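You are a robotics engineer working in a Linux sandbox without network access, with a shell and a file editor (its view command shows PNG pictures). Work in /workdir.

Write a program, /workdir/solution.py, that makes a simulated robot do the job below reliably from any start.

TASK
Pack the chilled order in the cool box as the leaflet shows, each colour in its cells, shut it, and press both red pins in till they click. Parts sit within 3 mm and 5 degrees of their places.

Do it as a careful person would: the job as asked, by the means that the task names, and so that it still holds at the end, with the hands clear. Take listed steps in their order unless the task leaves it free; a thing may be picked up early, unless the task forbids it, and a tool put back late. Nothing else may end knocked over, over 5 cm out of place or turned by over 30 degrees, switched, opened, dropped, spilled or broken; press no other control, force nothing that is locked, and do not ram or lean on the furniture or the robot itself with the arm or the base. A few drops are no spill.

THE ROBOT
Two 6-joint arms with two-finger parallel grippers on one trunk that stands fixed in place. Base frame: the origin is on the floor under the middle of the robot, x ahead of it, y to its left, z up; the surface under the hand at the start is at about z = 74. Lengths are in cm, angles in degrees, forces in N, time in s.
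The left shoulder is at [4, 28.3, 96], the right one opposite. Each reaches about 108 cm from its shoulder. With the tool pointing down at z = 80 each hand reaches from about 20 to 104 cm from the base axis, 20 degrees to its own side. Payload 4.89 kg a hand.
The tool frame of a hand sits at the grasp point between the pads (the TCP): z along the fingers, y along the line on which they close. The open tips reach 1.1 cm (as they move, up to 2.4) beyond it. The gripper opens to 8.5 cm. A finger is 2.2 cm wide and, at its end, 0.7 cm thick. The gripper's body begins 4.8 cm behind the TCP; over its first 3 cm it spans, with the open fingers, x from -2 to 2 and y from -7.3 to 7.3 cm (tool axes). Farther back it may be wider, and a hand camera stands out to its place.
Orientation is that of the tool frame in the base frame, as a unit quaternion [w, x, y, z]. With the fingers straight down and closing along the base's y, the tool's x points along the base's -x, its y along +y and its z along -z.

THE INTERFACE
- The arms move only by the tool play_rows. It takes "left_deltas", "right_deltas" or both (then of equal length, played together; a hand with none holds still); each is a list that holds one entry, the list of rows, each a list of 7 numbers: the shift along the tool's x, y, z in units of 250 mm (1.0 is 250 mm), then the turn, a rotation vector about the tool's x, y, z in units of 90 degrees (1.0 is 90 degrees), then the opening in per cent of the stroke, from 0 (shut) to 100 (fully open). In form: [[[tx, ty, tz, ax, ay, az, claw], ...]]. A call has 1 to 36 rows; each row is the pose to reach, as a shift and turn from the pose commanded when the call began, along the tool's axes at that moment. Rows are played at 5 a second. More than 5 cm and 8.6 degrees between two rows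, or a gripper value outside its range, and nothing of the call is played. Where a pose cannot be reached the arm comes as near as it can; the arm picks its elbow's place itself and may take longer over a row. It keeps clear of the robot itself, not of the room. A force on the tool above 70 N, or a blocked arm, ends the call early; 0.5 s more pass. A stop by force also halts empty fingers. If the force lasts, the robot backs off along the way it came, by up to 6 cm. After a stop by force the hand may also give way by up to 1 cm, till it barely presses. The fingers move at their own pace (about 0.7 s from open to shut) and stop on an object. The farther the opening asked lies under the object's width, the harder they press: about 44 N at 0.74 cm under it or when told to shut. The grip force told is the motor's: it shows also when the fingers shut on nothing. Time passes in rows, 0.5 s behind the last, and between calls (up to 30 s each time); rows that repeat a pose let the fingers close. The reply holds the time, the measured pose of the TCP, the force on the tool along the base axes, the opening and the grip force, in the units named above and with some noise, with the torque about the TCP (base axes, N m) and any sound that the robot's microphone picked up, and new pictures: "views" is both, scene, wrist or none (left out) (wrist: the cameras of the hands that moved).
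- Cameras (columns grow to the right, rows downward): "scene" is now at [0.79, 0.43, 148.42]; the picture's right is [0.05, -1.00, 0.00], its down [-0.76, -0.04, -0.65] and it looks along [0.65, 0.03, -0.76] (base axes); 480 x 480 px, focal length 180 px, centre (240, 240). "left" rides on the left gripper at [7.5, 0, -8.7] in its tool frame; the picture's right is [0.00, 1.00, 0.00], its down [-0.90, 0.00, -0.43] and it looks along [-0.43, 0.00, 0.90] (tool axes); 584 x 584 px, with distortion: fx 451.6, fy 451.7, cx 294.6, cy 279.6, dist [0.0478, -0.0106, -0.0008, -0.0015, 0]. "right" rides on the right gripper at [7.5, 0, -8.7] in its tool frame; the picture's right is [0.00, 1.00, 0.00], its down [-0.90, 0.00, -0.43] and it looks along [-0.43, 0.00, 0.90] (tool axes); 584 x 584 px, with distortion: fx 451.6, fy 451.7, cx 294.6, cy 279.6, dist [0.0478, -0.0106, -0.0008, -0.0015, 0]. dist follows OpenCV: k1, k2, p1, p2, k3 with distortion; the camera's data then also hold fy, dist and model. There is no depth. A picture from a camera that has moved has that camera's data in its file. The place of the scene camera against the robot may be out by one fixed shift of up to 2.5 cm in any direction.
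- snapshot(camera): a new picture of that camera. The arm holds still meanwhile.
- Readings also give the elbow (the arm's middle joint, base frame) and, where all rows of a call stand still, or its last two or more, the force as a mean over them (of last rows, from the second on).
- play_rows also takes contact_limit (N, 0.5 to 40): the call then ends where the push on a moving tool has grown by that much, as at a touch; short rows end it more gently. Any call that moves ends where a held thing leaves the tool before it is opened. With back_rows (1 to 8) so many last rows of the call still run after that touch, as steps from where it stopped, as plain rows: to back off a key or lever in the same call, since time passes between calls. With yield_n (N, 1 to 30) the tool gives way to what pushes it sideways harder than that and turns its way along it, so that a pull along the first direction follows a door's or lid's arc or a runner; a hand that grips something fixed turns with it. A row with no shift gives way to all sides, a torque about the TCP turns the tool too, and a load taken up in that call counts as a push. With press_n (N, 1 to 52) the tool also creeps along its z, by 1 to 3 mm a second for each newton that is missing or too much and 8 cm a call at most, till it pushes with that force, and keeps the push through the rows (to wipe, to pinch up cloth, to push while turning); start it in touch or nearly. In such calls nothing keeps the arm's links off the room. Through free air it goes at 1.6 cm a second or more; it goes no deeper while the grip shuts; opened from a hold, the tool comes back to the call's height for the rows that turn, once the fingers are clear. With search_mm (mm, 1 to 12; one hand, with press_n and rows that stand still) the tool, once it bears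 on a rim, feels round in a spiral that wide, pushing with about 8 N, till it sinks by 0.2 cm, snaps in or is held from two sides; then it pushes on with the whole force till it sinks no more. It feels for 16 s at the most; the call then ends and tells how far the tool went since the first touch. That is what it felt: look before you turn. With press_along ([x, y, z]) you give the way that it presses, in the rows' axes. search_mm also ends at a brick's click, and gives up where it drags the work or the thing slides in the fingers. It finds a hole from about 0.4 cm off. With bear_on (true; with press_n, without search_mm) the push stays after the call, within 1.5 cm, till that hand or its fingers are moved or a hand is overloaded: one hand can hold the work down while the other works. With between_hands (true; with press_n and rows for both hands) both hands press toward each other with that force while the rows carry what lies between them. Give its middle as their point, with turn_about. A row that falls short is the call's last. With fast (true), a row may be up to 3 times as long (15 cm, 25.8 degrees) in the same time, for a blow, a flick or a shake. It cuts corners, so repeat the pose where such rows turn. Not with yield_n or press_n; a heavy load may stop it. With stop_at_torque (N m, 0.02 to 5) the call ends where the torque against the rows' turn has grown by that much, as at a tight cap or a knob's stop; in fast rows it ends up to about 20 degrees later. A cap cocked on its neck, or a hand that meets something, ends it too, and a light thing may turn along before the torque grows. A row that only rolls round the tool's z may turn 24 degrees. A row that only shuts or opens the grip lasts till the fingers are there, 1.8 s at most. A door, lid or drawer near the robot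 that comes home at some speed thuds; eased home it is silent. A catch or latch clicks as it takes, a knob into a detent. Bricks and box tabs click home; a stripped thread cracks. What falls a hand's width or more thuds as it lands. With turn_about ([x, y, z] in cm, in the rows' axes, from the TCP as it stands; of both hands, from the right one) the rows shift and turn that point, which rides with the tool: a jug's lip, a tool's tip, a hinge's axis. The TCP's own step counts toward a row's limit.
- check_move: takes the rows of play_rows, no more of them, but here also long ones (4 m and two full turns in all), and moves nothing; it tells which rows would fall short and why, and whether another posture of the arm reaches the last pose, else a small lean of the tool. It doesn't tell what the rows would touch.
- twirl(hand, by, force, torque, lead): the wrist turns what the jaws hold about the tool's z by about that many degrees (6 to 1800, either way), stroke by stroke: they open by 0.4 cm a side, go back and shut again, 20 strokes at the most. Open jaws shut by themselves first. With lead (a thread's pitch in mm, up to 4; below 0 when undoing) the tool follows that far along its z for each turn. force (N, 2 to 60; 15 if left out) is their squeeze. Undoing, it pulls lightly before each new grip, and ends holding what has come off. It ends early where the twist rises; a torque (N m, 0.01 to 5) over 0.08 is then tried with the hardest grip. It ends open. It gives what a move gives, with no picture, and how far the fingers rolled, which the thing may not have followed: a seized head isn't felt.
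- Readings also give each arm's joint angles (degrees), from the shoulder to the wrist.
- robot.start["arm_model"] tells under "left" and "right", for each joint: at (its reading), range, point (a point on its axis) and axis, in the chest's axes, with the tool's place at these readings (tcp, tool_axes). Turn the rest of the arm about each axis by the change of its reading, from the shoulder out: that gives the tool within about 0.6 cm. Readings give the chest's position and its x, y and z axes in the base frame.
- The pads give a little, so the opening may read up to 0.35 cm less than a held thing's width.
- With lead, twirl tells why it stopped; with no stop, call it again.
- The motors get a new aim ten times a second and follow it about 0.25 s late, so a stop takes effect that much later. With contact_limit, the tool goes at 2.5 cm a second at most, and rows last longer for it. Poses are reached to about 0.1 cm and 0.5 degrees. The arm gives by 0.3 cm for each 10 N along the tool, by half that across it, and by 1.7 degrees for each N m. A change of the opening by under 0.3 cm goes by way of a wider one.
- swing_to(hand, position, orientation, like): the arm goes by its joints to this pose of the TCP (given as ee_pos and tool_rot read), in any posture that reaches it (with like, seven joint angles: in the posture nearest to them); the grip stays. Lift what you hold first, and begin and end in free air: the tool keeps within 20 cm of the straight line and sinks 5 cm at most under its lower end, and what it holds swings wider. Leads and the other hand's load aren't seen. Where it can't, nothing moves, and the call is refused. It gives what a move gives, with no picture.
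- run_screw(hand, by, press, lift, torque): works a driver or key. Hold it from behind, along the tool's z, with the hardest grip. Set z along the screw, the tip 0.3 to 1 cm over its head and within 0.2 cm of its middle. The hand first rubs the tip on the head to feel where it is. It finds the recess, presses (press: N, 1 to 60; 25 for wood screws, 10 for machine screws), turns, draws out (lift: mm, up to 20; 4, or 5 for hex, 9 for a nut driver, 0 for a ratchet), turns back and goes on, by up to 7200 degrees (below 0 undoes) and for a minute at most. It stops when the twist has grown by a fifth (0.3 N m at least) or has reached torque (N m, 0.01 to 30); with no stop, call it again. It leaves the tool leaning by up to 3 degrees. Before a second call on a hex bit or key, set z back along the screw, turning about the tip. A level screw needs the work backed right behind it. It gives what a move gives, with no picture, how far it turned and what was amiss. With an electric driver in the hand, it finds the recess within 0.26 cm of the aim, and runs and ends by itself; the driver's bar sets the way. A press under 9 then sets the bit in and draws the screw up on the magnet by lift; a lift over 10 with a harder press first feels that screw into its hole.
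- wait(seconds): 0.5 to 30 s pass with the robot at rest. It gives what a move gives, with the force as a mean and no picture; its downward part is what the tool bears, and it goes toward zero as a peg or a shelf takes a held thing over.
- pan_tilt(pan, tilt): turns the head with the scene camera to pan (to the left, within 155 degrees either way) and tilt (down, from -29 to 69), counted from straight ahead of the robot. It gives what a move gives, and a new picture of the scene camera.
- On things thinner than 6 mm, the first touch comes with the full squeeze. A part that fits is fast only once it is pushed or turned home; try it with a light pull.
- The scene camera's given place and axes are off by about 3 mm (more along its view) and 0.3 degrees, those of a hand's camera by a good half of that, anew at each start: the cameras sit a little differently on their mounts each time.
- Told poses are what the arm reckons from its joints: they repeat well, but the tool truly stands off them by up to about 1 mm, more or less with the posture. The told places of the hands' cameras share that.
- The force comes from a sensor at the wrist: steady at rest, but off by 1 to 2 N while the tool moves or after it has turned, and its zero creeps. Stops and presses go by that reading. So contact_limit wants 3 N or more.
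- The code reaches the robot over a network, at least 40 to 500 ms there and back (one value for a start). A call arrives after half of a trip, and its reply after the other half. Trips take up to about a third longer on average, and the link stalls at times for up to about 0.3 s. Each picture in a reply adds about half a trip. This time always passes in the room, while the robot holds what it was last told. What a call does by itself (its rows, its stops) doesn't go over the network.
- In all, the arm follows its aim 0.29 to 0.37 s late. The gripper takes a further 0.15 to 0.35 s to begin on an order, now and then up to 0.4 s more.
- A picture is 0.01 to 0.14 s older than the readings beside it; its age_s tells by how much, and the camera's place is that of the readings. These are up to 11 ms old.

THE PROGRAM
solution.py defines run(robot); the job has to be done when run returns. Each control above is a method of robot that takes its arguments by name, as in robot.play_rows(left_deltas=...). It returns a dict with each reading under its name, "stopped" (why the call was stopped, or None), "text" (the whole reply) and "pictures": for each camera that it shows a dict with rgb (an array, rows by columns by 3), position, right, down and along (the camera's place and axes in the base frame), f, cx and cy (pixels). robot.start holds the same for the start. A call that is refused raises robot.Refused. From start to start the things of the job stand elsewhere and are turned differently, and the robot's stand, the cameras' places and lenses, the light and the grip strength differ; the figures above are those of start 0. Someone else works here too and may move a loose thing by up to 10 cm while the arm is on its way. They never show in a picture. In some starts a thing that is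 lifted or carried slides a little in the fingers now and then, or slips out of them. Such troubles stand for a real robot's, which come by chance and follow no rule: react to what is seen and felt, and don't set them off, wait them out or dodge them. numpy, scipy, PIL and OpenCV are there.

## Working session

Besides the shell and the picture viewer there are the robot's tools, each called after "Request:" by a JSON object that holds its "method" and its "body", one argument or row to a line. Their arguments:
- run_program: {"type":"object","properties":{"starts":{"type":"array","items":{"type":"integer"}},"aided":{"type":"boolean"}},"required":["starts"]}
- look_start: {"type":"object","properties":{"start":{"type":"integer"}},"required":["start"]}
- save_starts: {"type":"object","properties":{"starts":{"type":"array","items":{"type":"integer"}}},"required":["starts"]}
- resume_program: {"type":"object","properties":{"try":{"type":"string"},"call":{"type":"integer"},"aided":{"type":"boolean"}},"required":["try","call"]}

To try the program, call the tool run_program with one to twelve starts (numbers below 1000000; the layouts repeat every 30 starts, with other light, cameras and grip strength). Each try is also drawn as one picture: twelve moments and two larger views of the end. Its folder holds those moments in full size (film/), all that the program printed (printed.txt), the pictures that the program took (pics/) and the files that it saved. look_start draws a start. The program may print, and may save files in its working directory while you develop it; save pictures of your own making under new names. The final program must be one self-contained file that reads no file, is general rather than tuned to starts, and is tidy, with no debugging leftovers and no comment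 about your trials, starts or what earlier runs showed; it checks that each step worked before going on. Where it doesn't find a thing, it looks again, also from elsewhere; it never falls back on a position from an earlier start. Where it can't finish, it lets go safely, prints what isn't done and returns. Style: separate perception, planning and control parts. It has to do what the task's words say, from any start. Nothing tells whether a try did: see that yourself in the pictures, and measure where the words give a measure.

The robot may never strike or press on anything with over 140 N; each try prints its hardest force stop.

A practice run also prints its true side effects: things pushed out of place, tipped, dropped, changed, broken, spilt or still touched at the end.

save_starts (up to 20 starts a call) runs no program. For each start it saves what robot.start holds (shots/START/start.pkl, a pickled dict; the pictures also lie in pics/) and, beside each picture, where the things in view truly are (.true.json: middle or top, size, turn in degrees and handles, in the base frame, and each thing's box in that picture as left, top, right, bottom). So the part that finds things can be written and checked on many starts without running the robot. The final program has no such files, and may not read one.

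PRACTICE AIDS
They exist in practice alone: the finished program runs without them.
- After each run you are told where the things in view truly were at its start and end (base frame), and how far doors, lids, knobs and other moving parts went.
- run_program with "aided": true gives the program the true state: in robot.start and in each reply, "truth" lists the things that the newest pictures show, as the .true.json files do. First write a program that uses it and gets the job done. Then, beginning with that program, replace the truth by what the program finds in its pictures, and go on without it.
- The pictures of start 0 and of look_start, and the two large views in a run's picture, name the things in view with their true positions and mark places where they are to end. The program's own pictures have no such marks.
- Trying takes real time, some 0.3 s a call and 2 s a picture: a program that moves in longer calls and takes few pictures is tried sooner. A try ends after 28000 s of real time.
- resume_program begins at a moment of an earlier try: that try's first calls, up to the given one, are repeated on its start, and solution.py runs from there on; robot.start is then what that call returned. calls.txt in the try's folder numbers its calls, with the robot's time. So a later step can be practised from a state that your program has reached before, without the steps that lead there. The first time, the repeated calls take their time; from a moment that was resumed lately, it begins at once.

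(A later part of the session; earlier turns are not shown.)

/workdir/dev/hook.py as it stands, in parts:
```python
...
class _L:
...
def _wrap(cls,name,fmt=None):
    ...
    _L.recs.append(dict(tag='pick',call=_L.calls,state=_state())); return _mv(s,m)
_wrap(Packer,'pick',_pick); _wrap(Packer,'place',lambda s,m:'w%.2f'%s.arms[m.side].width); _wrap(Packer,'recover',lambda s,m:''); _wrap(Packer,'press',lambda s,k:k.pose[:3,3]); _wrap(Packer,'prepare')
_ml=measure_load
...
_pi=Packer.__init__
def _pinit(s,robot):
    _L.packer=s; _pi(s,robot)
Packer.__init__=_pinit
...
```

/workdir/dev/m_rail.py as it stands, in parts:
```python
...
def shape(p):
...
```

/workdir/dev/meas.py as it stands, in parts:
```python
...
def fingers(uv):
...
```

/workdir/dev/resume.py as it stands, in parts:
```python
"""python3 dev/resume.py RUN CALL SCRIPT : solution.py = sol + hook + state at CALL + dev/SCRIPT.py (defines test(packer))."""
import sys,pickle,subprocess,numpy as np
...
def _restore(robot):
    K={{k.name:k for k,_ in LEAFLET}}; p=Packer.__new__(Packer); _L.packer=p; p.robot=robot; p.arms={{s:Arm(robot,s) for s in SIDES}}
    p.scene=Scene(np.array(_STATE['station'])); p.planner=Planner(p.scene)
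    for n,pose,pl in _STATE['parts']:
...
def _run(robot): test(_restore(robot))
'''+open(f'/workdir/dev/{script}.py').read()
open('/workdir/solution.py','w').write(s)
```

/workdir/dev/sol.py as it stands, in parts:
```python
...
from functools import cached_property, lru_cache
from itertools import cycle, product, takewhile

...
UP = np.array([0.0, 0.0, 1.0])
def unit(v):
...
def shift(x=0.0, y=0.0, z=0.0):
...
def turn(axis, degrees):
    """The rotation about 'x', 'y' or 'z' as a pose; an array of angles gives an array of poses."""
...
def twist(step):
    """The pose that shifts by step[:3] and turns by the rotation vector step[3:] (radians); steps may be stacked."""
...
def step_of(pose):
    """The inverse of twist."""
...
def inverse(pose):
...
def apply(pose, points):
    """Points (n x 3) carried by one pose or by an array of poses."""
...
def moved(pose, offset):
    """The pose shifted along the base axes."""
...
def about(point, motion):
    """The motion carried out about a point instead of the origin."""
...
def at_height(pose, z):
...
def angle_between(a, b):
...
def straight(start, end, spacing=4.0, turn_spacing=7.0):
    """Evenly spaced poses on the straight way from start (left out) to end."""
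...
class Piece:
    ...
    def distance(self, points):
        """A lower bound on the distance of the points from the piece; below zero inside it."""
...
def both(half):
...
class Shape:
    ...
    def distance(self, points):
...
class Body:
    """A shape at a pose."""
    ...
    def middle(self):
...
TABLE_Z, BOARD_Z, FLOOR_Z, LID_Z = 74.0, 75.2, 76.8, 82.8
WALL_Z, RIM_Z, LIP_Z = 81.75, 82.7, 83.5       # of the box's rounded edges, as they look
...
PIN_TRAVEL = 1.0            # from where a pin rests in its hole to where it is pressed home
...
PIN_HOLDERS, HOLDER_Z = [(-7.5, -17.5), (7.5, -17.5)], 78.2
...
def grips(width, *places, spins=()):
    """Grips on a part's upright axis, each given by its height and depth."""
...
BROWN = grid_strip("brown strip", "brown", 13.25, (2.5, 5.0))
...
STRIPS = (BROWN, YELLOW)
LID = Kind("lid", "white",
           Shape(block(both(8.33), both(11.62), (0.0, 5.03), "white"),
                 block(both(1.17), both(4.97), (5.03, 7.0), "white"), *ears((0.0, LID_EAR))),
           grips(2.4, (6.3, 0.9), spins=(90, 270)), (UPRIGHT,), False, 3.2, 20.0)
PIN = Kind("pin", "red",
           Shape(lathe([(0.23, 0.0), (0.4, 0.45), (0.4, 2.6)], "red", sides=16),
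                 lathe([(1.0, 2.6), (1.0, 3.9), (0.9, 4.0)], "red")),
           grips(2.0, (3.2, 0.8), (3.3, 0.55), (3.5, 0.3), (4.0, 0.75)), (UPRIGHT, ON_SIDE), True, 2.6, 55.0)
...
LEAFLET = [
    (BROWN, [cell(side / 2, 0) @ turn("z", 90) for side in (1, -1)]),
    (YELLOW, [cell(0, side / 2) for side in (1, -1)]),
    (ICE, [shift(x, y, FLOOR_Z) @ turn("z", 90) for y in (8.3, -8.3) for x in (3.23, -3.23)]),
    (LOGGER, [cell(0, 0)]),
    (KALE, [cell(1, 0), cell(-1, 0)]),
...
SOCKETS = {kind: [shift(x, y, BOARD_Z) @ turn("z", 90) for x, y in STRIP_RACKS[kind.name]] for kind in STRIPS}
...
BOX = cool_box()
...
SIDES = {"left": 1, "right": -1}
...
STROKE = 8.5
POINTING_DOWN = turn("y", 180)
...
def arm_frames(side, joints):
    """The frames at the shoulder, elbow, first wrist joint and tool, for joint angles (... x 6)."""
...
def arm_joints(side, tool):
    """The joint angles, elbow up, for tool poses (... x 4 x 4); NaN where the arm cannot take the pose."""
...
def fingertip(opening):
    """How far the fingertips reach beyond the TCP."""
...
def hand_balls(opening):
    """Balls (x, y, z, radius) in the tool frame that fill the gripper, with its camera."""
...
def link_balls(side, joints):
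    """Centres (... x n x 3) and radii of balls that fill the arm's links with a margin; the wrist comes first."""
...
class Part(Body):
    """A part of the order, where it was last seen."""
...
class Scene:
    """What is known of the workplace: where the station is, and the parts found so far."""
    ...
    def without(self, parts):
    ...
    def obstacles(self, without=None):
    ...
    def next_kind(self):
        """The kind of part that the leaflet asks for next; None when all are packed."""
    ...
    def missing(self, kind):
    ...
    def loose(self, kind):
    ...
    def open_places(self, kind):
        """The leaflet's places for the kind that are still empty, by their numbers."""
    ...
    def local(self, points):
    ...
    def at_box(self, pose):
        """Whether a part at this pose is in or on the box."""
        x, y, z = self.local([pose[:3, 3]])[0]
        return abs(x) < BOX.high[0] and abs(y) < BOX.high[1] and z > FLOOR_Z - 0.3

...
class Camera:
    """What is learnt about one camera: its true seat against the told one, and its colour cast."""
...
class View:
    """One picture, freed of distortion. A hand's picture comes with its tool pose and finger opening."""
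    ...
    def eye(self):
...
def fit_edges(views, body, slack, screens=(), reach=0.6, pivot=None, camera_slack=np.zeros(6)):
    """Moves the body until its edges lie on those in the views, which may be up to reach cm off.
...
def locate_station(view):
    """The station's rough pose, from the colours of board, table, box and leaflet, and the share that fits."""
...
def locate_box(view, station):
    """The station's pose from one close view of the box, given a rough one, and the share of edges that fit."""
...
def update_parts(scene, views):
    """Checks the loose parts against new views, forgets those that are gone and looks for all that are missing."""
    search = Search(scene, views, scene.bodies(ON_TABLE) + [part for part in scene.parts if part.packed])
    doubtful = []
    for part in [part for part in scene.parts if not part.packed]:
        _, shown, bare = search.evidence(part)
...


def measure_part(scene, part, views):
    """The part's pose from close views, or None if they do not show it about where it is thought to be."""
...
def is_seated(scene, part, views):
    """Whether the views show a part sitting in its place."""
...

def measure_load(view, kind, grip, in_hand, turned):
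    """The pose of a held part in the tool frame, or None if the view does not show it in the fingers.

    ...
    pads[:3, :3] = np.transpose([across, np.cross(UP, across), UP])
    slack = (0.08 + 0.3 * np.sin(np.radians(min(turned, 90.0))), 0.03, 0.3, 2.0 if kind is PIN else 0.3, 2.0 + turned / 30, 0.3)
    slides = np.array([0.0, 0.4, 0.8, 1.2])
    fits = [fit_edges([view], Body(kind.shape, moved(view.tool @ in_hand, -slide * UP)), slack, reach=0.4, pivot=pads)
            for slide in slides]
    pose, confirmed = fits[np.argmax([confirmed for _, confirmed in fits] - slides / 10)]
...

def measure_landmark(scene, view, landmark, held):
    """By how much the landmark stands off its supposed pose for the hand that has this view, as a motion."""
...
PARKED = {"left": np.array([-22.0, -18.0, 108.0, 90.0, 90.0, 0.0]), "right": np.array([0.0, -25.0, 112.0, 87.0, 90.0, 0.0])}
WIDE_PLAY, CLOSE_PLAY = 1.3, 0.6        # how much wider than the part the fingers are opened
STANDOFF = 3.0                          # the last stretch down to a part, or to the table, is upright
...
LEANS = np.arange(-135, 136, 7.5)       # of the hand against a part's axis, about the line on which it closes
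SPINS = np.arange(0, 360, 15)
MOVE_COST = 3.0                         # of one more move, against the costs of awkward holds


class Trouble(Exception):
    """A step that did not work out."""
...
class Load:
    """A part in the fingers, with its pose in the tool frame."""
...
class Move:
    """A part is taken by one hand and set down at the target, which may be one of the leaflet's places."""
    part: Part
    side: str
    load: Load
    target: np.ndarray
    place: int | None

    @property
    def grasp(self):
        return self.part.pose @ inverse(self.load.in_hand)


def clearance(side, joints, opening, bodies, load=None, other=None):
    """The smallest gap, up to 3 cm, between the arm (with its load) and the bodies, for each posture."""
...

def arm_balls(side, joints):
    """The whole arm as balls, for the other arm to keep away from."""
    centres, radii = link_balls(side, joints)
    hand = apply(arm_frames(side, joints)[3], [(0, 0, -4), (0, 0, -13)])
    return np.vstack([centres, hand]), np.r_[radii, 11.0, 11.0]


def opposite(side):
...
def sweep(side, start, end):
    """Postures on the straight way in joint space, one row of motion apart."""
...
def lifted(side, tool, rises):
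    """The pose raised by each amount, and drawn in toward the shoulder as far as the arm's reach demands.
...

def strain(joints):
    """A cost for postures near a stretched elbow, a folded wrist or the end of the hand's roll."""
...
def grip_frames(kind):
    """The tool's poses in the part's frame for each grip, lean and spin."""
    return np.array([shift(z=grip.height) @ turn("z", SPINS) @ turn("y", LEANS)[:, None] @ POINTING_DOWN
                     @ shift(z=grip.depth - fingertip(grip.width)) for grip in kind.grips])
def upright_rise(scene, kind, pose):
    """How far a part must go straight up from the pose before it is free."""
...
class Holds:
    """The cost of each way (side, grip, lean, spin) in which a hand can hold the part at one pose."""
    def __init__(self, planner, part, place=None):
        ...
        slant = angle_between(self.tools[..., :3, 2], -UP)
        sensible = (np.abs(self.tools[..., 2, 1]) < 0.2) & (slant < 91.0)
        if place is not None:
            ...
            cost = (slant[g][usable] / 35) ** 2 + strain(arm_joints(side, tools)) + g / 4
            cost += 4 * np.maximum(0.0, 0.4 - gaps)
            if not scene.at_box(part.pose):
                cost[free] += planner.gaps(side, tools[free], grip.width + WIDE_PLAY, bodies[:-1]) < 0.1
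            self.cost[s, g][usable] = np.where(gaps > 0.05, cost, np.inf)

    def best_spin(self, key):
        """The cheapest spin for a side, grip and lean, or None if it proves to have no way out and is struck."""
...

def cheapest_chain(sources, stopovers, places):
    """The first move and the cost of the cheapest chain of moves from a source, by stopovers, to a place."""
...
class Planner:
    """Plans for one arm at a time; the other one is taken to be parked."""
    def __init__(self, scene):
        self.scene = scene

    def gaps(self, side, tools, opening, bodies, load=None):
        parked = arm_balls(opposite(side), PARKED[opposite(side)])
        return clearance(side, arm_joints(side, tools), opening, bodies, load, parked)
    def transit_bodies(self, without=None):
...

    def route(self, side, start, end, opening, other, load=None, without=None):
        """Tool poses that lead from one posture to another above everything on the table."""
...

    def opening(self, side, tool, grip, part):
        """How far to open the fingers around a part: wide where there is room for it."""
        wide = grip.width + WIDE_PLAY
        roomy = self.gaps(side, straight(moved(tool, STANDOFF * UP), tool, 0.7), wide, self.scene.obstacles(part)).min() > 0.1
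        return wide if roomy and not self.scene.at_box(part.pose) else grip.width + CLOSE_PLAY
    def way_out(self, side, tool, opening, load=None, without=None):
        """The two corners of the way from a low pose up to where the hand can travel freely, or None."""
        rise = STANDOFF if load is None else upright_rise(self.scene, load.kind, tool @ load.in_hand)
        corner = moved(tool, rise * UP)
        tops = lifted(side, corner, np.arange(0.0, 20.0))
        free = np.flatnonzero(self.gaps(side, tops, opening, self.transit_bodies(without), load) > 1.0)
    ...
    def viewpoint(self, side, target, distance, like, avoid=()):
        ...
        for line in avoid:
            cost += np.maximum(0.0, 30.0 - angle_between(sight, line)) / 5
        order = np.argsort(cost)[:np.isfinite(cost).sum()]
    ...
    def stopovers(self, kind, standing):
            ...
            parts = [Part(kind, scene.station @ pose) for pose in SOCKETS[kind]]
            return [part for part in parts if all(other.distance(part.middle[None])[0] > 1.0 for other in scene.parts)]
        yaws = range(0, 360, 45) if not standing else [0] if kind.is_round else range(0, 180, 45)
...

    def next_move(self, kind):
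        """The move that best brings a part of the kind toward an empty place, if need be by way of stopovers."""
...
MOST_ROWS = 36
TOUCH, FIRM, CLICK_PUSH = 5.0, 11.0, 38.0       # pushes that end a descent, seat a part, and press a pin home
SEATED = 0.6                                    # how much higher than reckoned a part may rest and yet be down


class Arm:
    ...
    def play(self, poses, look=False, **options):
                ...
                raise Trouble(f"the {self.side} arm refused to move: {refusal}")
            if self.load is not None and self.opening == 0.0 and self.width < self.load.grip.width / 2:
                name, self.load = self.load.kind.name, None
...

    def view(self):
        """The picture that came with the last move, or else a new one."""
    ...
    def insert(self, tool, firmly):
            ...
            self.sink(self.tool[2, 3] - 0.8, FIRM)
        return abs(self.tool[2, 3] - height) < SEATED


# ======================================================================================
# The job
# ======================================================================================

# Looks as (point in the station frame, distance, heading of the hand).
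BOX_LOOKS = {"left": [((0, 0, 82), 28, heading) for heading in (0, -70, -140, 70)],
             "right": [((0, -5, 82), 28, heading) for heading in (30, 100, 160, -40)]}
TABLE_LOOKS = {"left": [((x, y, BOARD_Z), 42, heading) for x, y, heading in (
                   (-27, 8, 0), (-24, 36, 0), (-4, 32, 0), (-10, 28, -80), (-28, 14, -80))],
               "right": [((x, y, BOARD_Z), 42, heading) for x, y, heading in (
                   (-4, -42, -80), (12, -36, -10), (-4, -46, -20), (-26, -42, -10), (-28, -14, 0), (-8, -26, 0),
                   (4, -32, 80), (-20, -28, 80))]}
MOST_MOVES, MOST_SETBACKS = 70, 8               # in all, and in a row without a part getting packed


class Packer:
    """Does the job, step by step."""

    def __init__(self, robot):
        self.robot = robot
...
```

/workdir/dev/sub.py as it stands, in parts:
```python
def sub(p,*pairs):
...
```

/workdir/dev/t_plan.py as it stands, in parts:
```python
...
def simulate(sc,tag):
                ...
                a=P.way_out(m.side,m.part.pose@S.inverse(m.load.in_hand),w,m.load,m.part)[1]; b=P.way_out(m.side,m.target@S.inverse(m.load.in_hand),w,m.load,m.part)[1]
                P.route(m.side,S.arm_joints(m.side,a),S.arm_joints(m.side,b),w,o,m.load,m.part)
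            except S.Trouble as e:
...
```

```bash
cd /workdir && cat > /tmp/e1.py <<'E'
import sys; sys.path.insert(0,'/workdir/dev')
from sub import *
P='src/40_planning.py'
sub(P,
("""MOVE_COST = 3.0                         # of one more move, against the costs of awkward holds
""","""MOVE_COST = 3.0                         # of one more move, against the costs of awkward holds
TAKER_BACK, GIVER_BACK = 18.0, 9.0      # how far the hands stand back before and after a hand-over
TAKER_OPENING = 3.0
"""),
('''    """A part is taken by one hand and set down at the target, which may be one of the leaflet's places."""
    part: Part
    side: str
    load: Load
    target: np.ndarray
    place: int | None

    @property
    def grasp(self):
        return self.part.pose @ inverse(self.load.in_hand)
''','''    """A part is taken by one hand and brought to the target.

    That may be one of the leaflet's places, or a pose in the air where the other hand takes it over."""
    part: Part
    side: str
    load: Load
    target: np.ndarray
    place: int | None = None
    taken_over: Load | None = None

    @property
    def grasp(self):
        return self.part.pose @ inverse(self.load.in_hand)

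    @property
    def delivery(self):
        return self.target @ inverse(self.load.in_hand)
'''),
('''def arm_balls(side, joints):
    """The whole arm as balls, for the other arm to keep away from."""
    centres, radii = link_balls(side, joints)
    hand = apply(arm_frames(side, joints)[3], [(0, 0, -4), (0, 0, -13)])
    return np.vstack([centres, hand]), np.r_[radii, 11.0, 11.0]
''','''def arm_balls(side, joints, opening=None):
    """The whole arm as balls for the other arm to keep away from, with a wide berth unless the opening is given."""
    centres, radii = link_balls(side, joints)
    hand = np.array([(0, 0, -4, 11), (0, 0, -13, 11)]) if opening is None else hand_balls(round(opening, 1))
    return np.vstack([centres, apply(arm_frames(side, joints)[3], hand[:, :3])]), np.r_[radii, hand[:, 3]]
'''),
('''def strain(joints):''','''def above(tool):
    """The pose from which open fingers come down around a part: as nearly straight above as their slant allows."""
    closing = tool[:3, 1]
    return moved(tool, STANDOFF * unit(UP - closing[2] * closing))


def threading(half_length):
    """Poses of a strip, from one on top of its grooves, that wiggle one end in and then the other."""
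    corner, sway = (half_length, 0.0, 0.0), np.sin(np.arange(18) * np.pi / 3)
    dipped = about(corner, turn("y", 4.0))
    first_end = [shift(-0.2, 0.12 * s, z) @ dipped for s, z in zip(sway, np.linspace(0.25, -0.45, len(sway)))]
    home = [shift(x, 0.0, -0.45) @ dipped for x in (-0.1, 0.0, 0.1)]
    other_end = shift(0.1, 0.0, -0.45) @ about(corner, turn("z", sway) @ turn("y", np.linspace(4.0, 0.0, len(sway))))
    return np.array([*first_end, *home, *other_end, shift(0.05, 0.0, -0.6), shift(0.0, 0.0, -0.8)])


def strain(joints):'''),
("[shift(z=grip.height) @ turn","[grip.frame @ turn"),
("sensible = (np.abs(self.tools[..., 2, 1]) < 0.2) & (slant < 91.0)","sensible = (np.abs(self.tools[..., 2, 1]) < (0.2 if kind.is_round else 0.8)) & (slant < 91.0)"),
("""            cost += 4 * np.maximum(0.0, 0.4 - gaps)
""","""            cost += 4 * np.maximum(0.0, 0.4 - gaps)
            cost += sum(2.0 * (np.abs(tools - tool).max(axis=(1, 2)) < 0.6) for tool in planner.spoilt)
"""),
("""        self.scene = scene

    def gaps(""","""        self.scene = scene
        self.spoilt = []        # tool poses at which things went wrong, and which are better not tried again

    def gaps("""),
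("straight(moved(tool, STANDOFF * UP), tool, 0.7), wide","straight(above(tool), tool, 0.7), wide"),
("""        rise = STANDOFF if load is None else upright_rise(self.scene, load.kind, tool @ load.in_hand)
        corner = moved(tool, rise * UP)
""","""        corner = above(tool) if load is None else moved(tool, upright_rise(self.scene, load.kind, tool @ load.in_hand) * UP)
"""),
("cost += np.maximum(0.0, 30.0 - angle_between(sight, line)) / 5","cost += np.maximum(0.0, 35.0 - angle_between(sight, line)) / 4"),
("if all(other.distance(part.middle[None])[0] > 1.0 for other in scene.parts)]","if all(other.gap(part) > 0.3 for other in scene.parts)]"),
)
cut(P,'    def best_spin(self, key):','def cheapest_chain','''    def load(self, key, spin):
        kind = self.part.kind
        return Load(kind, kind.grips[key[1]], inverse(grip_frames(kind)[key[1:]][spin]))

    def best_spin(self, key):
        """The cheapest spin for a side, grip and lean, or None if it proves to have no way out and is struck."""
        spin = np.argmin(self.cost[key])
        if (key, spin) not in self.checked:
            self.checked.add((key, spin))
            side, tool, load = list(SIDES)[key[0]], self.tools[key[1:]][spin], self.load(key, spin)
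            if any(self.planner.way_out(side, tool, load.grip.width + CLOSE_PLAY, carried, self.part) is None
                   for carried in (load, None)):
                self.cost[key][spin] = np.inf
                return None
        return spin

    def move_to(self, other):
        """The cheapest move from this pose to the other one, or None if a hold had to be struck."""
        totals = self.cost.min(axis=-1) + other.cost.min(axis=-1)
        key = np.unravel_index(np.argmin(totals), totals.shape)
        spins = self.best_spin(key), other.best_spin(key)
        if None in spins:
            return None
        load = self.load(key, spins[0])
        return Move(self.part, list(SIDES)[key[0]], load, other.tools[key[1:]][spins[1]] @ load.in_hand, other.place)

    def choices(self):
        """Yields the hands and loads that have a way out, the cheapest first."""
        while np.isfinite(self.cost.min()):
            key = np.unravel_index(np.argmin(self.cost), self.cost.shape)[:3]
            spin = self.best_spin(key)
            if spin is not None:
                self.cost[key][spin] = np.inf
                yield list(SIDES)[key[0]], self.load(key, spin)


''')
cut(P,'    def route(self, side','    def opening(self','''    def route(self, side, start, end, opening, other, load=None):
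        """Tool poses that lead from one posture to another above everything on the table."""
        bodies = self.transit_bodies()
        nodes = [start, end]
        for joints in (start, end):
            nodes += list(arm_joints(side, lifted(side, arm_frames(side, joints)[3], [-4.0, 5.0, 12.0, 20.0])))
        nodes += [np.array([pan, 10.0, 85.0, 95.0, 90.0, roll])
                  for pan in {start[0], end[0], 15.0} for roll in {start[5], end[5]}]

        def gap(postures):
            return clearance(side, postures, opening, bodies, load, other).min()

        for margin in np.minimum((1.2, 0.3), gap(np.array([start, end])) - 0.2):
            queue, settled = [(0, (0,))], set()
            while queue:
                queue.sort()
                rows, way = queue.pop(0)
                if way[-1] in settled or len(way) > 1 and gap(sweep(side, nodes[way[-2]], nodes[way[-1]])) < margin:
                    continue
                if way[-1] == 1:
                    return arm_frames(side, np.vstack([sweep(side, nodes[a], nodes[b]) for a, b in zip(way, way[1:])]))[3]
                settled.add(way[-1])
                queue += [(rows + 1 + len(sweep(side, nodes[way[-1]], nodes[k])), way + (k,))
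                          for k in range(len(nodes)) if k not in settled]
        raise Trouble(f"the {side} arm has no free way")

''')
cut(P,'    def next_move(self, kind):',None,'''    def meeting(self, side, load):
        """A pose in the air at which the other hand can take over a load by its first grip, and that hand's load."""
        kind, other, bodies = load.kind, opposite(side), self.transit_bodies()
        x, y, z, yaw, roll, spin = np.array(list(product(
            (45, 55, 65), (-12, 0, 12), (105, 115), range(0, 360, 20), range(-90, 91, 15), kind.grips[0].spins))).T
        poses = turn("z", yaw) @ turn("x", roll)
        poses[:, :3, 3] = np.transpose([x, y, z])
        holds = grip_frames(kind)[0, np.searchsorted(LEANS, 0), np.searchsorted(SPINS, spin)]
        giver = arm_joints(side, (poses @ inverse(load.in_hand))[:, None] @ [np.eye(4), shift(z=-GIVER_BACK)])
        taker = arm_joints(other, (poses @ holds)[:, None] @ [np.eye(4), shift(z=-TAKER_BACK)])
        cost = strain(giver).sum(axis=1) + strain(taker).sum(axis=1) + np.abs(np.abs(roll) - 45) / 45 + (y * y) / 300
        wide = load.grip.width + WIDE_PLAY
        for k in np.argsort(cost)[:min(np.isfinite(cost).sum(), 300)]:
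            if min(clearance(side, giver[k], wide, bodies, load, arm_balls(other, taker[k, 0], TAKER_OPENING)).min(),
                   clearance(other, taker[k], TAKER_OPENING, bodies, None, arm_balls(side, giver[k, 0], wide)).min(),
                   clearance(other, taker[k, 1:], TAKER_OPENING, [], None, arm_balls(side, giver[k, 0]))[0]) > 0.6:
                return poses[k], Load(kind, kind.grips[0], inverse(holds[k]))
        return None

    def hand_over(self, sources):
        """A move that lifts a fallen strip by its edges and holds it out to the other hand, or None."""
        for holds in sources:
            for side, load in islice(holds.choices(), 8):
                meeting = self.meeting(side, load)
                if meeting:
                    return Move(holds.part, side, load, meeting[0], taken_over=meeting[1])
        return None

    def onward_move(self, parts):
        """The move that best brings one of the parts toward an empty place, if need be by way of stopovers, or None."""
        kind = parts[0].kind
        sources = [Holds(self, part) for part in parts]
        places = [Holds(self, Part(kind, pose), number) for number, pose in self.scene.open_places(kind).items()]
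        move, cost = cheapest_chain(sources, [], places)
        stopovers = []
        for moves, standing in ((2, True), (4, False)):
            if cost > moves * MOVE_COST + 2:
                stopovers += [Holds(self, part) for part in self.stopovers(kind, standing)]
                move, cost = cheapest_chain(sources, stopovers, places)
        return self.hand_over(sources) if move is None and kind in STRIPS else move

    def clearing_move(self, parts):
        """A move that takes away a loose neighbour which keeps the hands from the parts, or None."""
        def apart(other):
            return min(other.distance(part.middle[None], far=30.0)[0] for part in parts)

        neighbours = sorted((other for other in self.scene.parts
                             if not other.packed and other not in parts and apart(other) < 14.0), key=apart)
        if not neighbours or Planner(self.scene.without(neighbours)).onward_move(parts) is None:
            return None
        for count, other in enumerate(neighbours, 1):
            if Planner(self.scene.without(neighbours[:count])).onward_move(parts):
                for standing in (True, False):
                    away = [Holds(self, spot) for spot in self.stopovers(other.kind, standing) if apart(spot) > 15.0]
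                    move = cheapest_chain([Holds(self, other)], [], away)[0] if away else None
                    if move:
                        return move
        return None

    def next_move(self, kind):
        """The next move for a kind of part. One that is at the box but not in its place comes first."""
        parts = self.scene.loose(kind)
        if not parts:
            raise Trouble(f"the {kind.name} is not to be found")
        parts = [part for part in parts if self.scene.at_box(part.pose)] or parts
        move = self.onward_move(parts) or self.clearing_move(parts)
        if move is None:
            raise Trouble(f"no hand can get at the {kind.name}")
        return move

    def move_aside(self, side, load):
        """A move that sets a held part down out of the way, standing if it can be."""
        for standing in (True, False):
            parts = [Part(load.kind, spot.pose @ turn("z", spin)) for spot in self.stopovers(load.kind, standing)
                     for spin in (SPINS if load.kind.is_round else (0, 180))]
            tools = np.array([part.pose @ inverse(load.in_hand) for part in parts]).reshape(-1, 4, 4)
            cost = angle_between(tools[:, :3, 2], -UP) / 35 + strain(arm_joints(side, tools))
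            cost[~(self.gaps(side, tools, load.grip.width + CLOSE_PLAY, self.scene.obstacles()) > 0.05)] = np.inf
            cost[np.abs(tools[:, 2, 1]) > 0.5] = np.inf
            for k in np.argsort(cost)[:np.isfinite(cost).sum()]:
                if self.way_out(side, tools[k], load.grip.width + CLOSE_PLAY, load):
                    return Move(parts[k], side, load, parts[k].pose)
        raise Trouble(f"there is no place to set the {load.kind.name} down")

    def over_free_spot(self, side, load):
        """A pose from which the hand can lower its load onto the bare table, however that hangs."""
        for spot, height in product(self.free_spots(load.kind, 5), (95.0, 102.0)):
            tools = shift(*spot[:2], height) @ turn("z", SPINS) @ POINTING_DOWN
            free = tools[self.gaps(side, tools, load.grip.width, self.transit_bodies(), load) > 1.0]
            if len(free):
                return free[np.argmin(strain(arm_joints(side, free)))]
        raise Trouble("the table has no free spot")

    def press_pose(self, pin):
        """The hand, and its pose, whose shut fingers best rest on a pin's head."""
        tools = moved(pin.pose, (PIN.shape.high[2] + fingertip(0.0)) * UP) @ turn("z", SPINS) @ POINTING_DOWN
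        bodies = self.scene.obstacles(pin)
        cost = np.array([np.where(gaps > 0.3, strain(arm_joints(side, tools)) - gaps, np.inf) for side in SIDES
                         for gaps in [self.gaps(side, moved(tools, -PIN_TRAVEL * UP), 0.0, bodies)]])
        if np.isinf(cost.min()):
            raise Trouble("no hand can get at a pin")
        side, spin = np.unravel_index(np.argmin(cost), cost.shape)
        return list(SIDES)[side], tools[spin]


''')
sub('src/10_geometry.py',("import cycle, product, takewhile","import cycle, islice, product, takewhile"))
sub('src/20_models.py',("return abs(x) < BOX.high[0] and abs(y) < BOX.high[1] and z > FLOOR_Z - 0.3","return abs(x) < BOX.high[0] and abs(y) < (BOX.high[1] if z > 80.0 else 11.6) and z > FLOOR_Z - 0.3"))
sub('src/30_perception.py',
("""2.0 + turned / 30, 0.3)
""","""2.0 + turned / 30, 0.3)
    if kind in STRIPS:      # seen edge-on, a strip does not show how it lies within its own plane
        slack = (0.02, 0.03, 0.3, 0.3, 0.2, 0.3)
"""),
('''def measure_landmark(''','''def measure_offered(views, part):
    """The pose of a part that one hand holds out to the other, from the views of both."""
    pose, confirmed = fit_edges(views, part, (0.4, 0.4, 0.4, 4.0, 4.0, 4.0), reach=1.0)
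    return pose if confirmed > 0.5 else part.pose


def measure_landmark('''))
sub('src/50_control.py',
("""TOUCH, FIRM, CLICK_PUSH = 5.0, 11.0, 38.0       # pushes that end a descent, seat a part, and press a pin home
SEATED = 0.6                                    # how much higher than reckoned a part may rest and yet be down
""","""TOUCH, FIRM = 5.0, 11.0             # pushes that end a descent and that seat a part
LEVELLING, CLICK_PUSH = 14.0, 38.0  # pushes that square a strip in the fingers and that press a pin home
SEATED = 0.6                        # how much higher than reckoned a part may rest and yet be down
"""),
('''    def view(self):''','''    def grip(self, load):
        """Shuts the fingers on a part. If they miss it, they open again."""
        opening = self.opening
        self.set_fingers(0.0)
        if not max(load.grip.width - 0.6, load.grip.width / 2) < self.width < load.grip.width + 0.3:
            self.set_fingers(opening)
            raise Trouble(f"the fingers did not close on the {load.kind.name}")
        self.load = load

    def release(self, opening):
        self.load = None
        self.set_fingers(opening)

    def back_off(self, distance):
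        self.glide(self.tool @ shift(z=-distance))

    def view(self):'''),
("if self.load is not None and self.opening == 0.0 and self.width <","if self.load is not None and self.width <"),
('''        return abs(self.tool[2, 3] - height) < SEATED
''','''        return abs(self.tool[2, 3] - height) < SEATED

    def thread(self, tool):
        """Works a strip into the grooves at its ends. Returns whether it went down.

        It is first pressed onto the walls beside them, which squares it in the fingers and tells its height."""
        in_hand, depth = self.load.in_hand, WALL_Z - FLOOR_Z
        beside = tool @ in_hand @ shift(0.0, 1.0, depth) @ inverse(in_hand)
        self.glide(moved(beside, 1.5 * UP))
        self.sink(beside[2, 3] - 1.5, LEVELLING, 0.15)
        higher = self.tool[2, 3] - beside[2, 3] - 0.05
        if abs(higher) > 1.0:
            return False
        tool = moved(tool, higher * UP)
        way = tool @ in_hand @ shift(z=depth) @ threading(self.load.kind.shape.high[0]) @ inverse(in_hand)
        self.glide(moved(self.tool, 0.9 * UP), moved(way[0], 0.6 * UP))
        self.play(way)
        if self.force[2] > LEVELLING or self.sink(tool[2, 3] + depth - 1.8, TOUCH, 0.15):
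            return False
        self.sink(tool[2, 3] - 0.9, FIRM)
        return abs(self.tool[2, 3] - tool[2, 3]) < SEATED
'''))
E
python3 /tmp/e1.py && cat > src/60_job.py <<'E'
# ======================================================================================
# The job
# ======================================================================================

# Looks as (point in the station frame, distance, heading of the hand).
BOX_LOOKS = {"left": [((0, 0, 82), 28, heading) for heading in (0, -70, -140, 70)],
             "right": [((0, -5, 82), 28, heading) for heading in (30, 100, 160, -40)]}
TABLE_LOOKS = {"left": [((x, y, BOARD_Z), 42, heading) for x, y, heading in (
                   (-27, 8, 0), (-24, 36, 0), (-4, 32, 0), (-10, 28, -80), (-28, 14, -80))],
               "right": [((x, y, BOARD_Z), 42, heading) for x, y, heading in (
                   (-4, -42, -80), (12, -36, -10), (-4, -46, -20), (-26, -42, -10), (-28, -14, 0), (-8, -26, 0),
                   (4, -32, 80), (-20, -28, 80))]}
WIDE_LOOKS = {side: [((x, s * y, BOARD_Z), 42, 0) for x, y in (
                  (-36, 8), (-36, 28), (-36, 48), (-14, 48), (10, 48), (10, 28), (-14, 28), (-14, 8))]
              for side, s in SIDES.items()}
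MOST_MOVES, MOST_SETBACKS = 70, 8               # in all, and in a row without a part getting packed


def find_station(robot):
    """The station's rough pose as the head's camera sees it, or None."""
    picture = robot.start["pictures"]["scene"]
    for pan, tilt in ((0, 45), (-20, 40), (20, 40), (0, 30)):
        station, share = locate_station(View(picture, Camera()))
        if share > 0.5:
            return station
        picture = robot.pan_tilt(pan=pan, tilt=tilt)["pictures"]["scene"]
    return None


class Packer:
    """Does the job, step by step."""

    def __init__(self, robot, station):
        self.arms = {side: Arm(robot, side) for side in SIDES}
        self.scene = Scene(station)
        self.planner = Planner(self.scene)
        self.headings = cycle((40, -40, 90, -90, 0))    # each search of the table is turned differently
        self.pressed = []

    # ---- getting about

    def go(self, arm, joints, look=False):
        other = self.arms[opposite(arm.side)]
        way = self.planner.route(arm.side, arm.joints, joints, arm.spread, arm_balls(other.side, other.joints), arm.load)
        arm.follow(way, look)

    def park(self, arm):
        if np.abs(arm.joints - PARKED[arm.side]).max() > 3.0:
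            arm.opening = STROKE if arm.load is None else arm.opening
            self.go(arm, PARKED[arm.side])

    def travel(self, arm, tool):
        """Takes the hand to a pose above the things on the table and returns the view from there."""
        self.park(self.arms[opposite(arm.side)])
        self.go(arm, arm_joints(arm.side, tool), look=True)
        return arm.view()

    def way_out(self, arm, tool, opening, load=None, without=None):
        way = self.planner.way_out(arm.side, tool, opening, load, without)
        if way is None:
            raise Trouble(f"the {arm.side} hand has no room")
        return way

    def withdraw(self, arm):
        """Raises the hand from wherever it is until it can travel freely."""
        poses = lifted(arm.side, arm.tool, np.arange(0.0, 30.0))
        gaps = self.planner.gaps(arm.side, poses, arm.spread, self.planner.transit_bodies(), arm.load)
        free = np.flatnonzero(gaps > 1.0)
        if len(free) and free[0] > 0:
            arm.follow(poses[1:free[0] + 1])

    # ---- looking

    def look(self, arm, point, distance, like, avoid=()):
        """A list with a view of the point, which is empty if the hand cannot get one."""
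        tool = self.planner.viewpoint(arm.side, point, distance, like, avoid)
        arm.opening = STROKE
        return [] if tool is None else [self.travel(arm, tool)]

    def looks(self, arm, listed, turned=0):
        return [view for point, distance, heading in listed for view in self.look(
            arm, apply(self.scene.station, [point])[0], distance, turn("z", heading + turned) @ POINTING_DOWN)]

    def find_box(self, arm):
        for heading in (0, -40, 40, 0):
            for view in self.looks(arm, [((-3, 0, 82), 34, heading)]):
                self.scene.station, confirmed = locate_box(view, self.scene.station)
                if confirmed > 0.85:
                    return
        raise Trouble("the cool box is not to be made out")

    def calibrate(self, arm):
        views = []
        for turned in (0, 30, -30):
            views += self.looks(arm, BOX_LOOKS[arm.side], turned)
            if len(views) > 2:
                station, confirmed = calibrate(views, self.scene.station)
                if confirmed > 0.8:
                    return station, views
        raise Trouble(f"the {arm.side} hand's camera does not agree with itself")

    def survey(self, views):
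        """Brings the parts up to date from the views, and looks all over the table as long as any are missing."""
        update_parts(self.scene, views)
        for _ in range(2):
            turned = next(self.headings)
            for side in ("right", "left"):
                if any(self.scene.missing(kind) for kind, _ in LEAFLET):
                    views = views + self.looks(self.arms[side], WIDE_LOOKS[side], turned)
                    update_parts(self.scene, views)

    def look_around(self, point):
        """Looks anew at the things around a point, from three sides."""
        views = []
        for arm in sorted([*self.arms.values()] * 3, key=lambda arm: np.linalg.norm(arm.tool[:2, 3] - point[:2])):
            if len(views) < 3:
                views += self.look(arm, point, 38, arm.tool, [point - view.eye for view in views])
        self.survey(views)
        note_seated(self.scene, views)

    # ---- handling

    def aim_at(self, part, views):
        """Measures the part anew. It is trouble if it is not where the plan has it."""
        pose = measure_part(self.scene, part, views)
        if pose is None:
            self.scene.parts.remove(part)
            raise Trouble(f"the {part.kind.name} is not where it was")
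        change = np.linalg.norm(apply(pose, part.shape.corners) - apply(part.pose, part.shape.corners), axis=1).max()
        part.pose = pose
        if change > 0.7:
            raise Trouble(f"the {part.kind.name} has moved")

    def pick(self, move):
        arm, part, load = self.arms[move.side], move.part, move.load
        arm.opening = self.planner.opening(arm.side, move.grasp, load.grip, part)
        _, top = self.way_out(arm, move.grasp, arm.opening, None, part)
        views = [self.travel(arm, top)]
        self.aim_at(part, views)
        arm.glide(above(move.grasp), look=True)
        self.aim_at(part, views + [arm.view()])
        corner, top = self.way_out(arm, move.grasp, load.grip.width, load, part)
        if load.grip.depth < 0.1:       # so shallow a grip needs the fingertips right on the ground
            arm.feel(above(move.grasp), moved(move.grasp, -0.4 * UP), 0.2)
        elif arm.feel(above(move.grasp), move.grasp, 0.5):
            raise Trouble(f"the fingers met something on the way to the {part.kind.name}")
        arm.grip(load)
        self.scene.parts.remove(part)
        arm.glide(corner, top, spacing=1.2)

    def hand_over(self, move):
        """Passes the load to the other hand."""
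        giver, taker, taken = self.arms[move.side], self.arms[opposite(move.side)], move.taken_over
        views = [self.travel(giver, move.delivery)]
        taker.opening = TAKER_OPENING
        self.go(taker, arm_joints(taker.side, move.target @ inverse(taken.in_hand) @ shift(z=-TAKER_BACK)), look=True)
        start = taker.tool
        pose = measure_offered(views + [taker.view()], Part(taken.kind, giver.tool @ move.load.in_hand))
        grasp = pose @ inverse(taken.in_hand)
        try:
            taker.glide(grasp @ shift(z=-STANDOFF))
            if taker.feel(taker.tool, grasp, 0.5):
                raise Trouble(f"the fingers met something on the way to the {taken.kind.name}")
            taker.grip(taken)
            giver.release(move.load.grip.width + WIDE_PLAY)
            giver.back_off(GIVER_BACK)
        finally:
            taker.glide(start)

    def hover(self, move):
        """Carries the load to just over its target. Returns the tool's pose at the target, and the one to leave by."""
        arm, scene, load = self.arms[move.side], self.scene, self.arms[move.side].load
        _, top = self.way_out(arm, move.target @ inverse(load.in_hand), arm.spread, load)
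        view = self.travel(arm, top)
        in_hand = measure_load(view, load.kind, load.grip, load.in_hand, move.part.tilt)
        if in_hand is not None:
            arm.load = load = Load(load.kind, load.grip, in_hand)
        elif move.place is not None:
            raise Trouble(f"the {load.kind.name} has turned in the fingers")
        tool = move.target @ inverse(load.in_hand)
        landmark = scene.landmark(load.kind, move.target)
        if landmark is not None:
            tool = measure_landmark(scene, view, landmark, Body(load.kind.shape, arm.tool @ load.in_hand)) @ tool
        corner = moved(tool, upright_rise(scene, load.kind, move.target) * UP)
        arm.glide(at_height(corner, max(corner[2, 3], top[2, 3] - 1.0)), corner)
        return tool, top

    def lower(self, move, tool):
        """Lowers the load from over its target. Returns whether it went down."""
        arm, kind = self.arms[move.side], move.part.kind
        if self.scene.landmark(kind, move.target) is None:
            arm.sink(tool[2, 3] - 2.0, TOUCH)
            return True
        if kind is BROWN and move.place is not None:
            return arm.thread(tool)
        return arm.insert(tool, firmly=kind in (*STRIPS, LID))

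    def place(self, move):
        """Puts the load down at its target and checks that a packed part sits right."""
        arm, part = self.arms[move.side], Part(move.part.kind, move.target)
        for _ in range(3):
            tool, top = self.hover(move)
            if self.lower(move, tool):
                break
            self.withdraw(arm)
        else:
            raise Trouble(f"the {part.kind.name} did not go down into its place")
        arm.release(self.planner.opening(arm.side, arm.tool, move.load.grip, part))
        self.scene.parts.append(part)
        arm.glide(above(arm.tool), top, look=move.place is not None)
        if move.place is not None and not is_seated(self.scene, part, [arm.view()]):
            raise Trouble(f"the {part.kind.name} does not sit right")
        part.place = move.place

    def let_go(self, arm):
        """Lowers the load, however it hangs, until it touches, on a free spot if there is a way to one."""
        with suppress(Trouble):
            self.travel(arm, self.planner.over_free_spot(arm.side, arm.load))
        if arm.load is not None:
            arm.sink(TABLE_Z, TOUCH, 0.5)
            arm.release(arm.spread + WIDE_PLAY)
        self.withdraw(arm)

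    def free_hand(self, arm):
        """Raises the hand; what it holds is set down out of the way."""
        self.withdraw(arm)
        with suppress(Trouble):
            if arm.load is not None:
                self.place(self.planner.move_aside(arm.side, arm.load))
        if arm.load is not None:
            self.withdraw(arm)
            self.let_go(arm)

    def carry_out(self, move):
        self.pick(move)
        if move.taken_over is None:
            self.place(move)
        else:
            self.hand_over(move)
            self.place(self.planner.move_aside(opposite(move.side), move.taken_over))

    def recover(self, point):
        """Frees the hands after a setback and looks at what has become of the things around a point."""
        for arm in sorted(self.arms.values(), key=lambda arm: arm.load is None):
            self.free_hand(arm)
        self.look_around(np.r_[point[:2], BOARD_Z])

    def press(self, pin):
        """Presses a pin home with shut fingers."""
        side, tool = self.planner.press_pose(pin)
        arm, home = self.arms[side], tool[2, 3] - PIN_TRAVEL
        arm.opening = 0.0
        _, top = self.way_out(arm, tool, 0.0, None, pin)
        self.travel(arm, top)
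        for beyond in (0.8, 1.3):
            arm.glide(moved(tool, UP))
            lowest, heard = arm.push(home - beyond)
            if "snap" in heard or "click" in heard:
                break
        arm.glide(top)
        if abs(lowest - home) > 0.25:
            raise Trouble("a pin did not click home")
        pin.pose = moved(pin.pose, -PIN_TRAVEL * UP)
        self.pressed.append(pin)

    # ---- the steps of the job

    def prepare(self):
        """Finds the box, tunes both hands' cameras on it and finds all the parts."""
        left, right = self.arms.values()
        self.park(right)
        self.find_box(left)
        stations, views = [], []
        for arm in (left, right):
            station, box_views = self.calibrate(arm)
            stations.append(station)
            views += box_views + self.looks(arm, TABLE_LOOKS[arm.side])
        self.scene.station = twist(np.mean([step_of(station) for station in stations], axis=0))
        self.survey(views)

    def pack(self):
        """Brings the parts into their places in the leaflet's order."""
        setbacks, trouble_spot = 0, None
        for _ in range(MOST_MOVES):
            move = None
            try:
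                if trouble_spot is not None:
                    self.recover(trouble_spot)
                    trouble_spot = None
                if self.scene.next_kind() is None:
                    return
                move = self.planner.next_move(self.scene.next_kind())
                self.carry_out(move)
                setbacks *= move.place is None
            except Trouble as trouble:
                setbacks += 1
                if setbacks == MOST_SETBACKS:
                    raise
                print(f"Looking again, as {trouble}.")
                if trouble_spot is None:
                    trouble_spot = self.take_note(move, repeated=setbacks > 1)
        raise Trouble("the parts keep getting out of place")

    def take_note(self, move, repeated):
        """Draws the lesson from a move that failed, or from there being none. Returns where to look."""
        if move is None:
            doubtful = self.scene.loose(self.scene.next_kind())[:1]
            self.scene.parts = self.scene.without(doubtful).parts
            return doubtful[0].middle if doubtful else self.scene.station[:3, 3]
        if repeated:
            self.planner.spoilt += [move.grasp, move.delivery]
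        return self.arms[move.side].tool[:3, 3]

    def press_pins(self):
        for pin in [part for part in self.scene.parts if part.kind is PIN]:
            self.press(pin)

    def finish(self):
        """Leaves both hands empty and clear of everything."""
        for step, arm in product((self.free_hand, self.park), self.arms.values()):
            with suppress(Trouble):
                step(arm)

    def undone(self):
        steps = [f"{len(self.scene.open_places(kind))} x {kind.name} to put in place"
                 for kind, _ in LEAFLET if self.scene.open_places(kind)]
        return steps + [f"{len(PIN_HOLDERS) - len(self.pressed)} x pin to press"]


def run(robot):
    station = find_station(robot)
    if station is None:
        print("Nothing is done, as the cool box is not to be seen.")
        return
    packer = Packer(robot, station)
    try:
        packer.prepare()
        packer.pack()
        packer.press_pins()
        print("The order is packed, the lid is on and both pins are home.")
    except Trouble as trouble:
        print(f"Giving up, as {trouble}. Not done: {', '.join(packer.undone())}.")
    packer.finish()
E
cat > /tmp/e2.py <<'E'
import sys; sys.path.insert(0,'/workdir/dev')
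from sub import *
sub('src/30_perception.py',('''def measure_load(''','''def note_seated(scene, views):
    """Counts those parts as packed that are due and that the views show in an empty place."""
    kind = scene.next_kind()
    for part in scene.loose(kind):
        for number, pose in scene.open_places(kind).items():
            seated = Part(kind, pose)
            if np.linalg.norm(seated.middle - part.middle) < 1.0 and is_seated(scene.without([part]), seated, views):
                part.pose, part.place = pose, number


def measure_load('''),
('''forgets those that are gone and looks for all that are missing."""
''','''forgets those that are gone and looks for all that are missing."""
    if not views:
        return
'''))
sub('dev/hook.py',("def _pinit(s,robot):\n    _L.packer=s; _pi(s,robot)","def _pinit(s,*a):\n    _L.packer=s; _pi(s,*a)"),
("_wrap(Packer,'recover',lambda s,m:'')","_wrap(Packer,'recover',lambda s,m:s.scene.local([m])[0]); _wrap(Packer,'hand_over',lambda s,m:m.target[:3,3]); _wrap(Packer,'let_go',lambda s,m:''); _wrap(Planner,'next_move'); _wrap(Planner,'move_aside'); _wrap(Arm,'thread',lambda s,t:'to %s'%t[:3,3])"))
sub('dev/resume.py',("p.planner=Planner(p.scene)","p.planner=Planner(p.scene); p.headings=cycle((40,-40,90,-90,0)); p.pressed=[]"))
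E
python3 /tmp/e2.py; sed -i 's/,w,o,m.load,m.part)$/,w,o,m.load)/' dev/t_plan.py; python3 build.py && cd dev && . ./env.sh && python3 - <<'E'
import sol as S, numpy as np
sc=S.Scene(np.eye(4))
for k,L in S.SOCKETS.items():
    for p in L: 
        b=sc.landmark(k,p); print(k.name,None if b is None else np.linalg.norm(b.middle-p[:3,3]).round(2))
for p in dict(S.LEAFLET)[S.PIN]:
    b=sc.landmark(S.PIN,p); print(None if b is None else np.linalg.norm(b.middle-p[:3,3]).round(2))
E
```

```text
brown strip 0.55
brown strip 0.55
yellow strip 0.55
yellow strip 0.55
pin 1.1
pin 1.1
1.59
1.59
```

```bash
cd /workdir && grep -h -B1 "TROUBLE" runs/010_*/log.txt runs/009_*/log.txt | grep -v "^--" | cut -c1-330 | head -30
```

```text
[46 157]    . r 3 {'press_n': 11.0, 'search_mm': 3.0, 'press_along': [0.008533996955287537, 0.011278639201573168, 0.999899976594523]} [67.22 -2.93 84.28] F [-3.  -9.4  9.6] M [0.01 0.01 0.35] w 0.32 32.1  the right tool went since the first touch: [-0.02, 0.0, -0.08]
[47 159] TROUBLE place the brown strip did not go down into its place
[81 267]    . r 3 {'press_n': 11.0, 'search_mm': 3.0, 'press_along': [0.009886481506858223, 0.009914488536622693, 0.9999019753958243]} [66.73 -3.68 84.21] F [-0.8  2.7  8.4] M [-0.14  0.1  -0.06] w 0.27 31.6  the right tool went since the first touch: [-0.51, -0.69, -0.02]
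[82 269] TROUBLE place the brown strip did not go down into its place
[128 427]    . r 3 {'press_n': 11.0, 'search_mm': 3.0, 'press_along': [0.04529913588639474, 0.008327768472418142, 0.9989387551598023]} [66.68 -3.59 83.94] F [-0.8  2.1  7.6] M [ 0.07  0.05 -0.04] w 0.27 32.0  the right tool went since the first touch: [-0.45, -0.69, 0.01]
[129 430] TROUBLE place the brown strip did not go down into its place
[174 571]    . r 3 {'press_n': 11.0, 'search_mm': 3.0, 'press_along': [-8.002336682310946e-06, -0.005657652034394044, 0.9999839953266353]} [71.71 -2.56 85.13] F [-0.8  0.6  0.6] M [ 0.05 -0.06 -0.08] w 0.32 31.6 stopped in row 3 (right hand): it sank and bears again, or is held from two sides; the commanded pose is now the measu
[175 574] TROUBLE place the brown strip did not go down into its place
[219 718]    . r 3 {'press_n': 11.0, 'search_mm': 3.0, 'press_along': [0.03675430930177211, 0.002931865134203824, 0.999320031278561]} [71.26 -2.78 84.4 ] F [ 0.9 -1.8  7.5] M [-0.1  -0.17  0.11] w 0.32 31.7  the right tool went since the first touch: [-0.2, 0.05, -0.1]
[220 721] TROUBLE place the brown strip did not go down into its place
[253 846]    . r 3 {'press_n': 11.0, 'search_mm': 3.0, 'press_along': [-0.002828826017197022, -8.00233668231138e-06, 0.9999959988316591]} [71.5  -3.92 83.93] F [1.1 3.8 6.7] M [ 0.17 -0.08  0.  ] w 0.27 32.3  the right tool went since the first touch: [0.1, -1.1, -0.3]
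[254 848] TROUBLE place the brown strip did not go down into its place
[47 180]    . l 3 {'press_n': 11.0, 'search_mm': 3.0, 'press_along': [-0.009900742505674073, -0.001414391786524867, 0.9999499861461625]} [82.26 12.2  84.41] F [-1.  -0.8  0.8] M [-0.03 -0.01  0.  ] w 0.32 21.9 stopped in row 3 (left hand): it sank and bears again, or is held from two sides; the commanded pose is now the measured
[48 183] TROUBLE place the brown strip did not go down into its place
[64 236]    . l 5 {'contact_limit': 11.0} [65.31 20.5  81.48] F [ 0.7 -0.5 -0.6] M [ 0.08 -0.04 -0.01] w 0.29 22.2 
[65 240] TROUBLE place the brown strip did not go down into its place
[72 258]    load NONE
[72 258] TROUBLE place the brown strip has turned in the fingers
[140 502]    measure_part q0.49 d(0.00 -0.00 -0.01|0.0 -0.0 -0.0)
[140 502] TROUBLE pick the ice block is not where it was
[40 125]    . r 11 {} [55.29 20.49 86.89] F [0.1 0.6 0.6] M [-0.08  0.01 -0.02] w 0.0 30.7 stopped in row 8 (right hand): the held thing left the tool; the commanded pose is now the measured one
[40 125] TROUBLE pick the brown strip slipped out of the fingers
[62 181]    . l 14 {} [51.28  4.36 91.88] F [0.4 1.1 0.5] M [-0.15  0.08  0.03] w 0.0 26.8 stopped in row 3 (left hand): the held thing left the tool; the commanded pose is now the measured one
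[62 181] TROUBLE place the yellow strip slipped out of the fingers
[66 191]    measure_part q0.34 d(-0.08 0.18 -0.01|0.0 -0.2 0.1)
[66 191] TROUBLE pick the yellow strip is not where it was
[70 201]    measure_part q0.42 d(-0.09 0.09 0.00|0.0 -0.1 -0.3)
[70 201] TROUBLE pick the yellow strip is not where it was
[74 211]    measure_part q0.37 d(-0.09 0.12 -0.00|0.0 -0.1 -0.3)
[74 211] TROUBLE pick the yellow strip is not where it was
```

```bash
cd /workdir && grep -h "left the tool" runs/0*/log.txt | sed 's/; the comm.*//' | cut -c1-200
```

```text
[140 413]    . r 13 {} [ 93.82 -29.1   84.87] F [0.3 0.3 0.4] M [-0.04  0.04  0.  ] w 0.0 31.1 stopped in row 10 (right hand): the held thing left the tool
[140 413] TROUBLE pick the right arm stopped: stopped in row 10 (right hand): the held thing left the tool
[194 574]    . l 12 {} [44.13  2.65 84.62] F [-0.3 -0.3  0.6] M [0.08 0.   0.02] w 0.0 31.3 stopped in row 10 (left hand): the held thing left the tool
[194 574] TROUBLE pick the left arm stopped: stopped in row 10 (left hand): the held thing left the tool
[215 641]    . r 11 {} [72.05 -8.8  92.  ] F [-0.1  0.4 -0.3] M [-0.05 -0.02 -0.01] w 0.0 33.0 stopped in row 9 (right hand): the held thing left the tool
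[215 641] TROUBLE pick the right arm stopped: stopped in row 9 (right hand): the held thing left the tool
[335 997]    . l 27 {} [ 71.37 -29.12  90.17] F [ 0.5  0.4 -0.1] M [-0.05  0.06 -0.07] w 0.0 35.9 stopped in row 2 (left hand): the held thing left the tool
[335 997] TROUBLE place the left arm stopped: stopped in row 2 (left hand): the held thing left the tool
[30 110]    . r 7 {} [50.23  5.61 91.7 ] F [ 0.  -0.6 -0.8] M [ 0.1   0.01 -0.01] w 0.0 30.4 stopped in row 1 (right hand): the held thing left the tool
[30 110] TROUBLE place the right arm stopped: stopped in row 1 (right hand): the held thing left the tool
[119 376]    . r 12 {} [ 83.72 -29.26  90.33] F [0.  1.2 0.4] M [-0.18  0.   -0.04] w 0.0 29.5 stopped in row 9 (right hand): the held thing left the tool
[119 376] TROUBLE pick the right arm stopped: stopped in row 9 (right hand): the held thing left the tool
[40 125]    . r 11 {} [55.29 20.49 86.89] F [0.1 0.6 0.6] M [-0.08  0.01 -0.02] w 0.0 30.7 stopped in row 8 (right hand): the held thing left the tool
[62 181]    . l 14 {} [51.28  4.36 91.88] F [0.4 1.1 0.5] M [-0.15  0.08  0.03] w 0.0 26.8 stopped in row 3 (left hand): the held thing left the tool
[163 553]    . r 12 {} [ 83.39 -41.82  89.26] F [-0.4  0.   0.7] M [ 0.02 -0.07  0.01] w 0.0 16.7 stopped in row 12 (right hand): the held thing left the tool
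[163 514]    . l 11 {} [ 57.73 -20.58  95.56] F [-0.2  0.3 -0.3] M [-0.04 -0.02 -0.02] w 0.0 33.6 stopped in row 11 (left hand): the held thing left the tool
```

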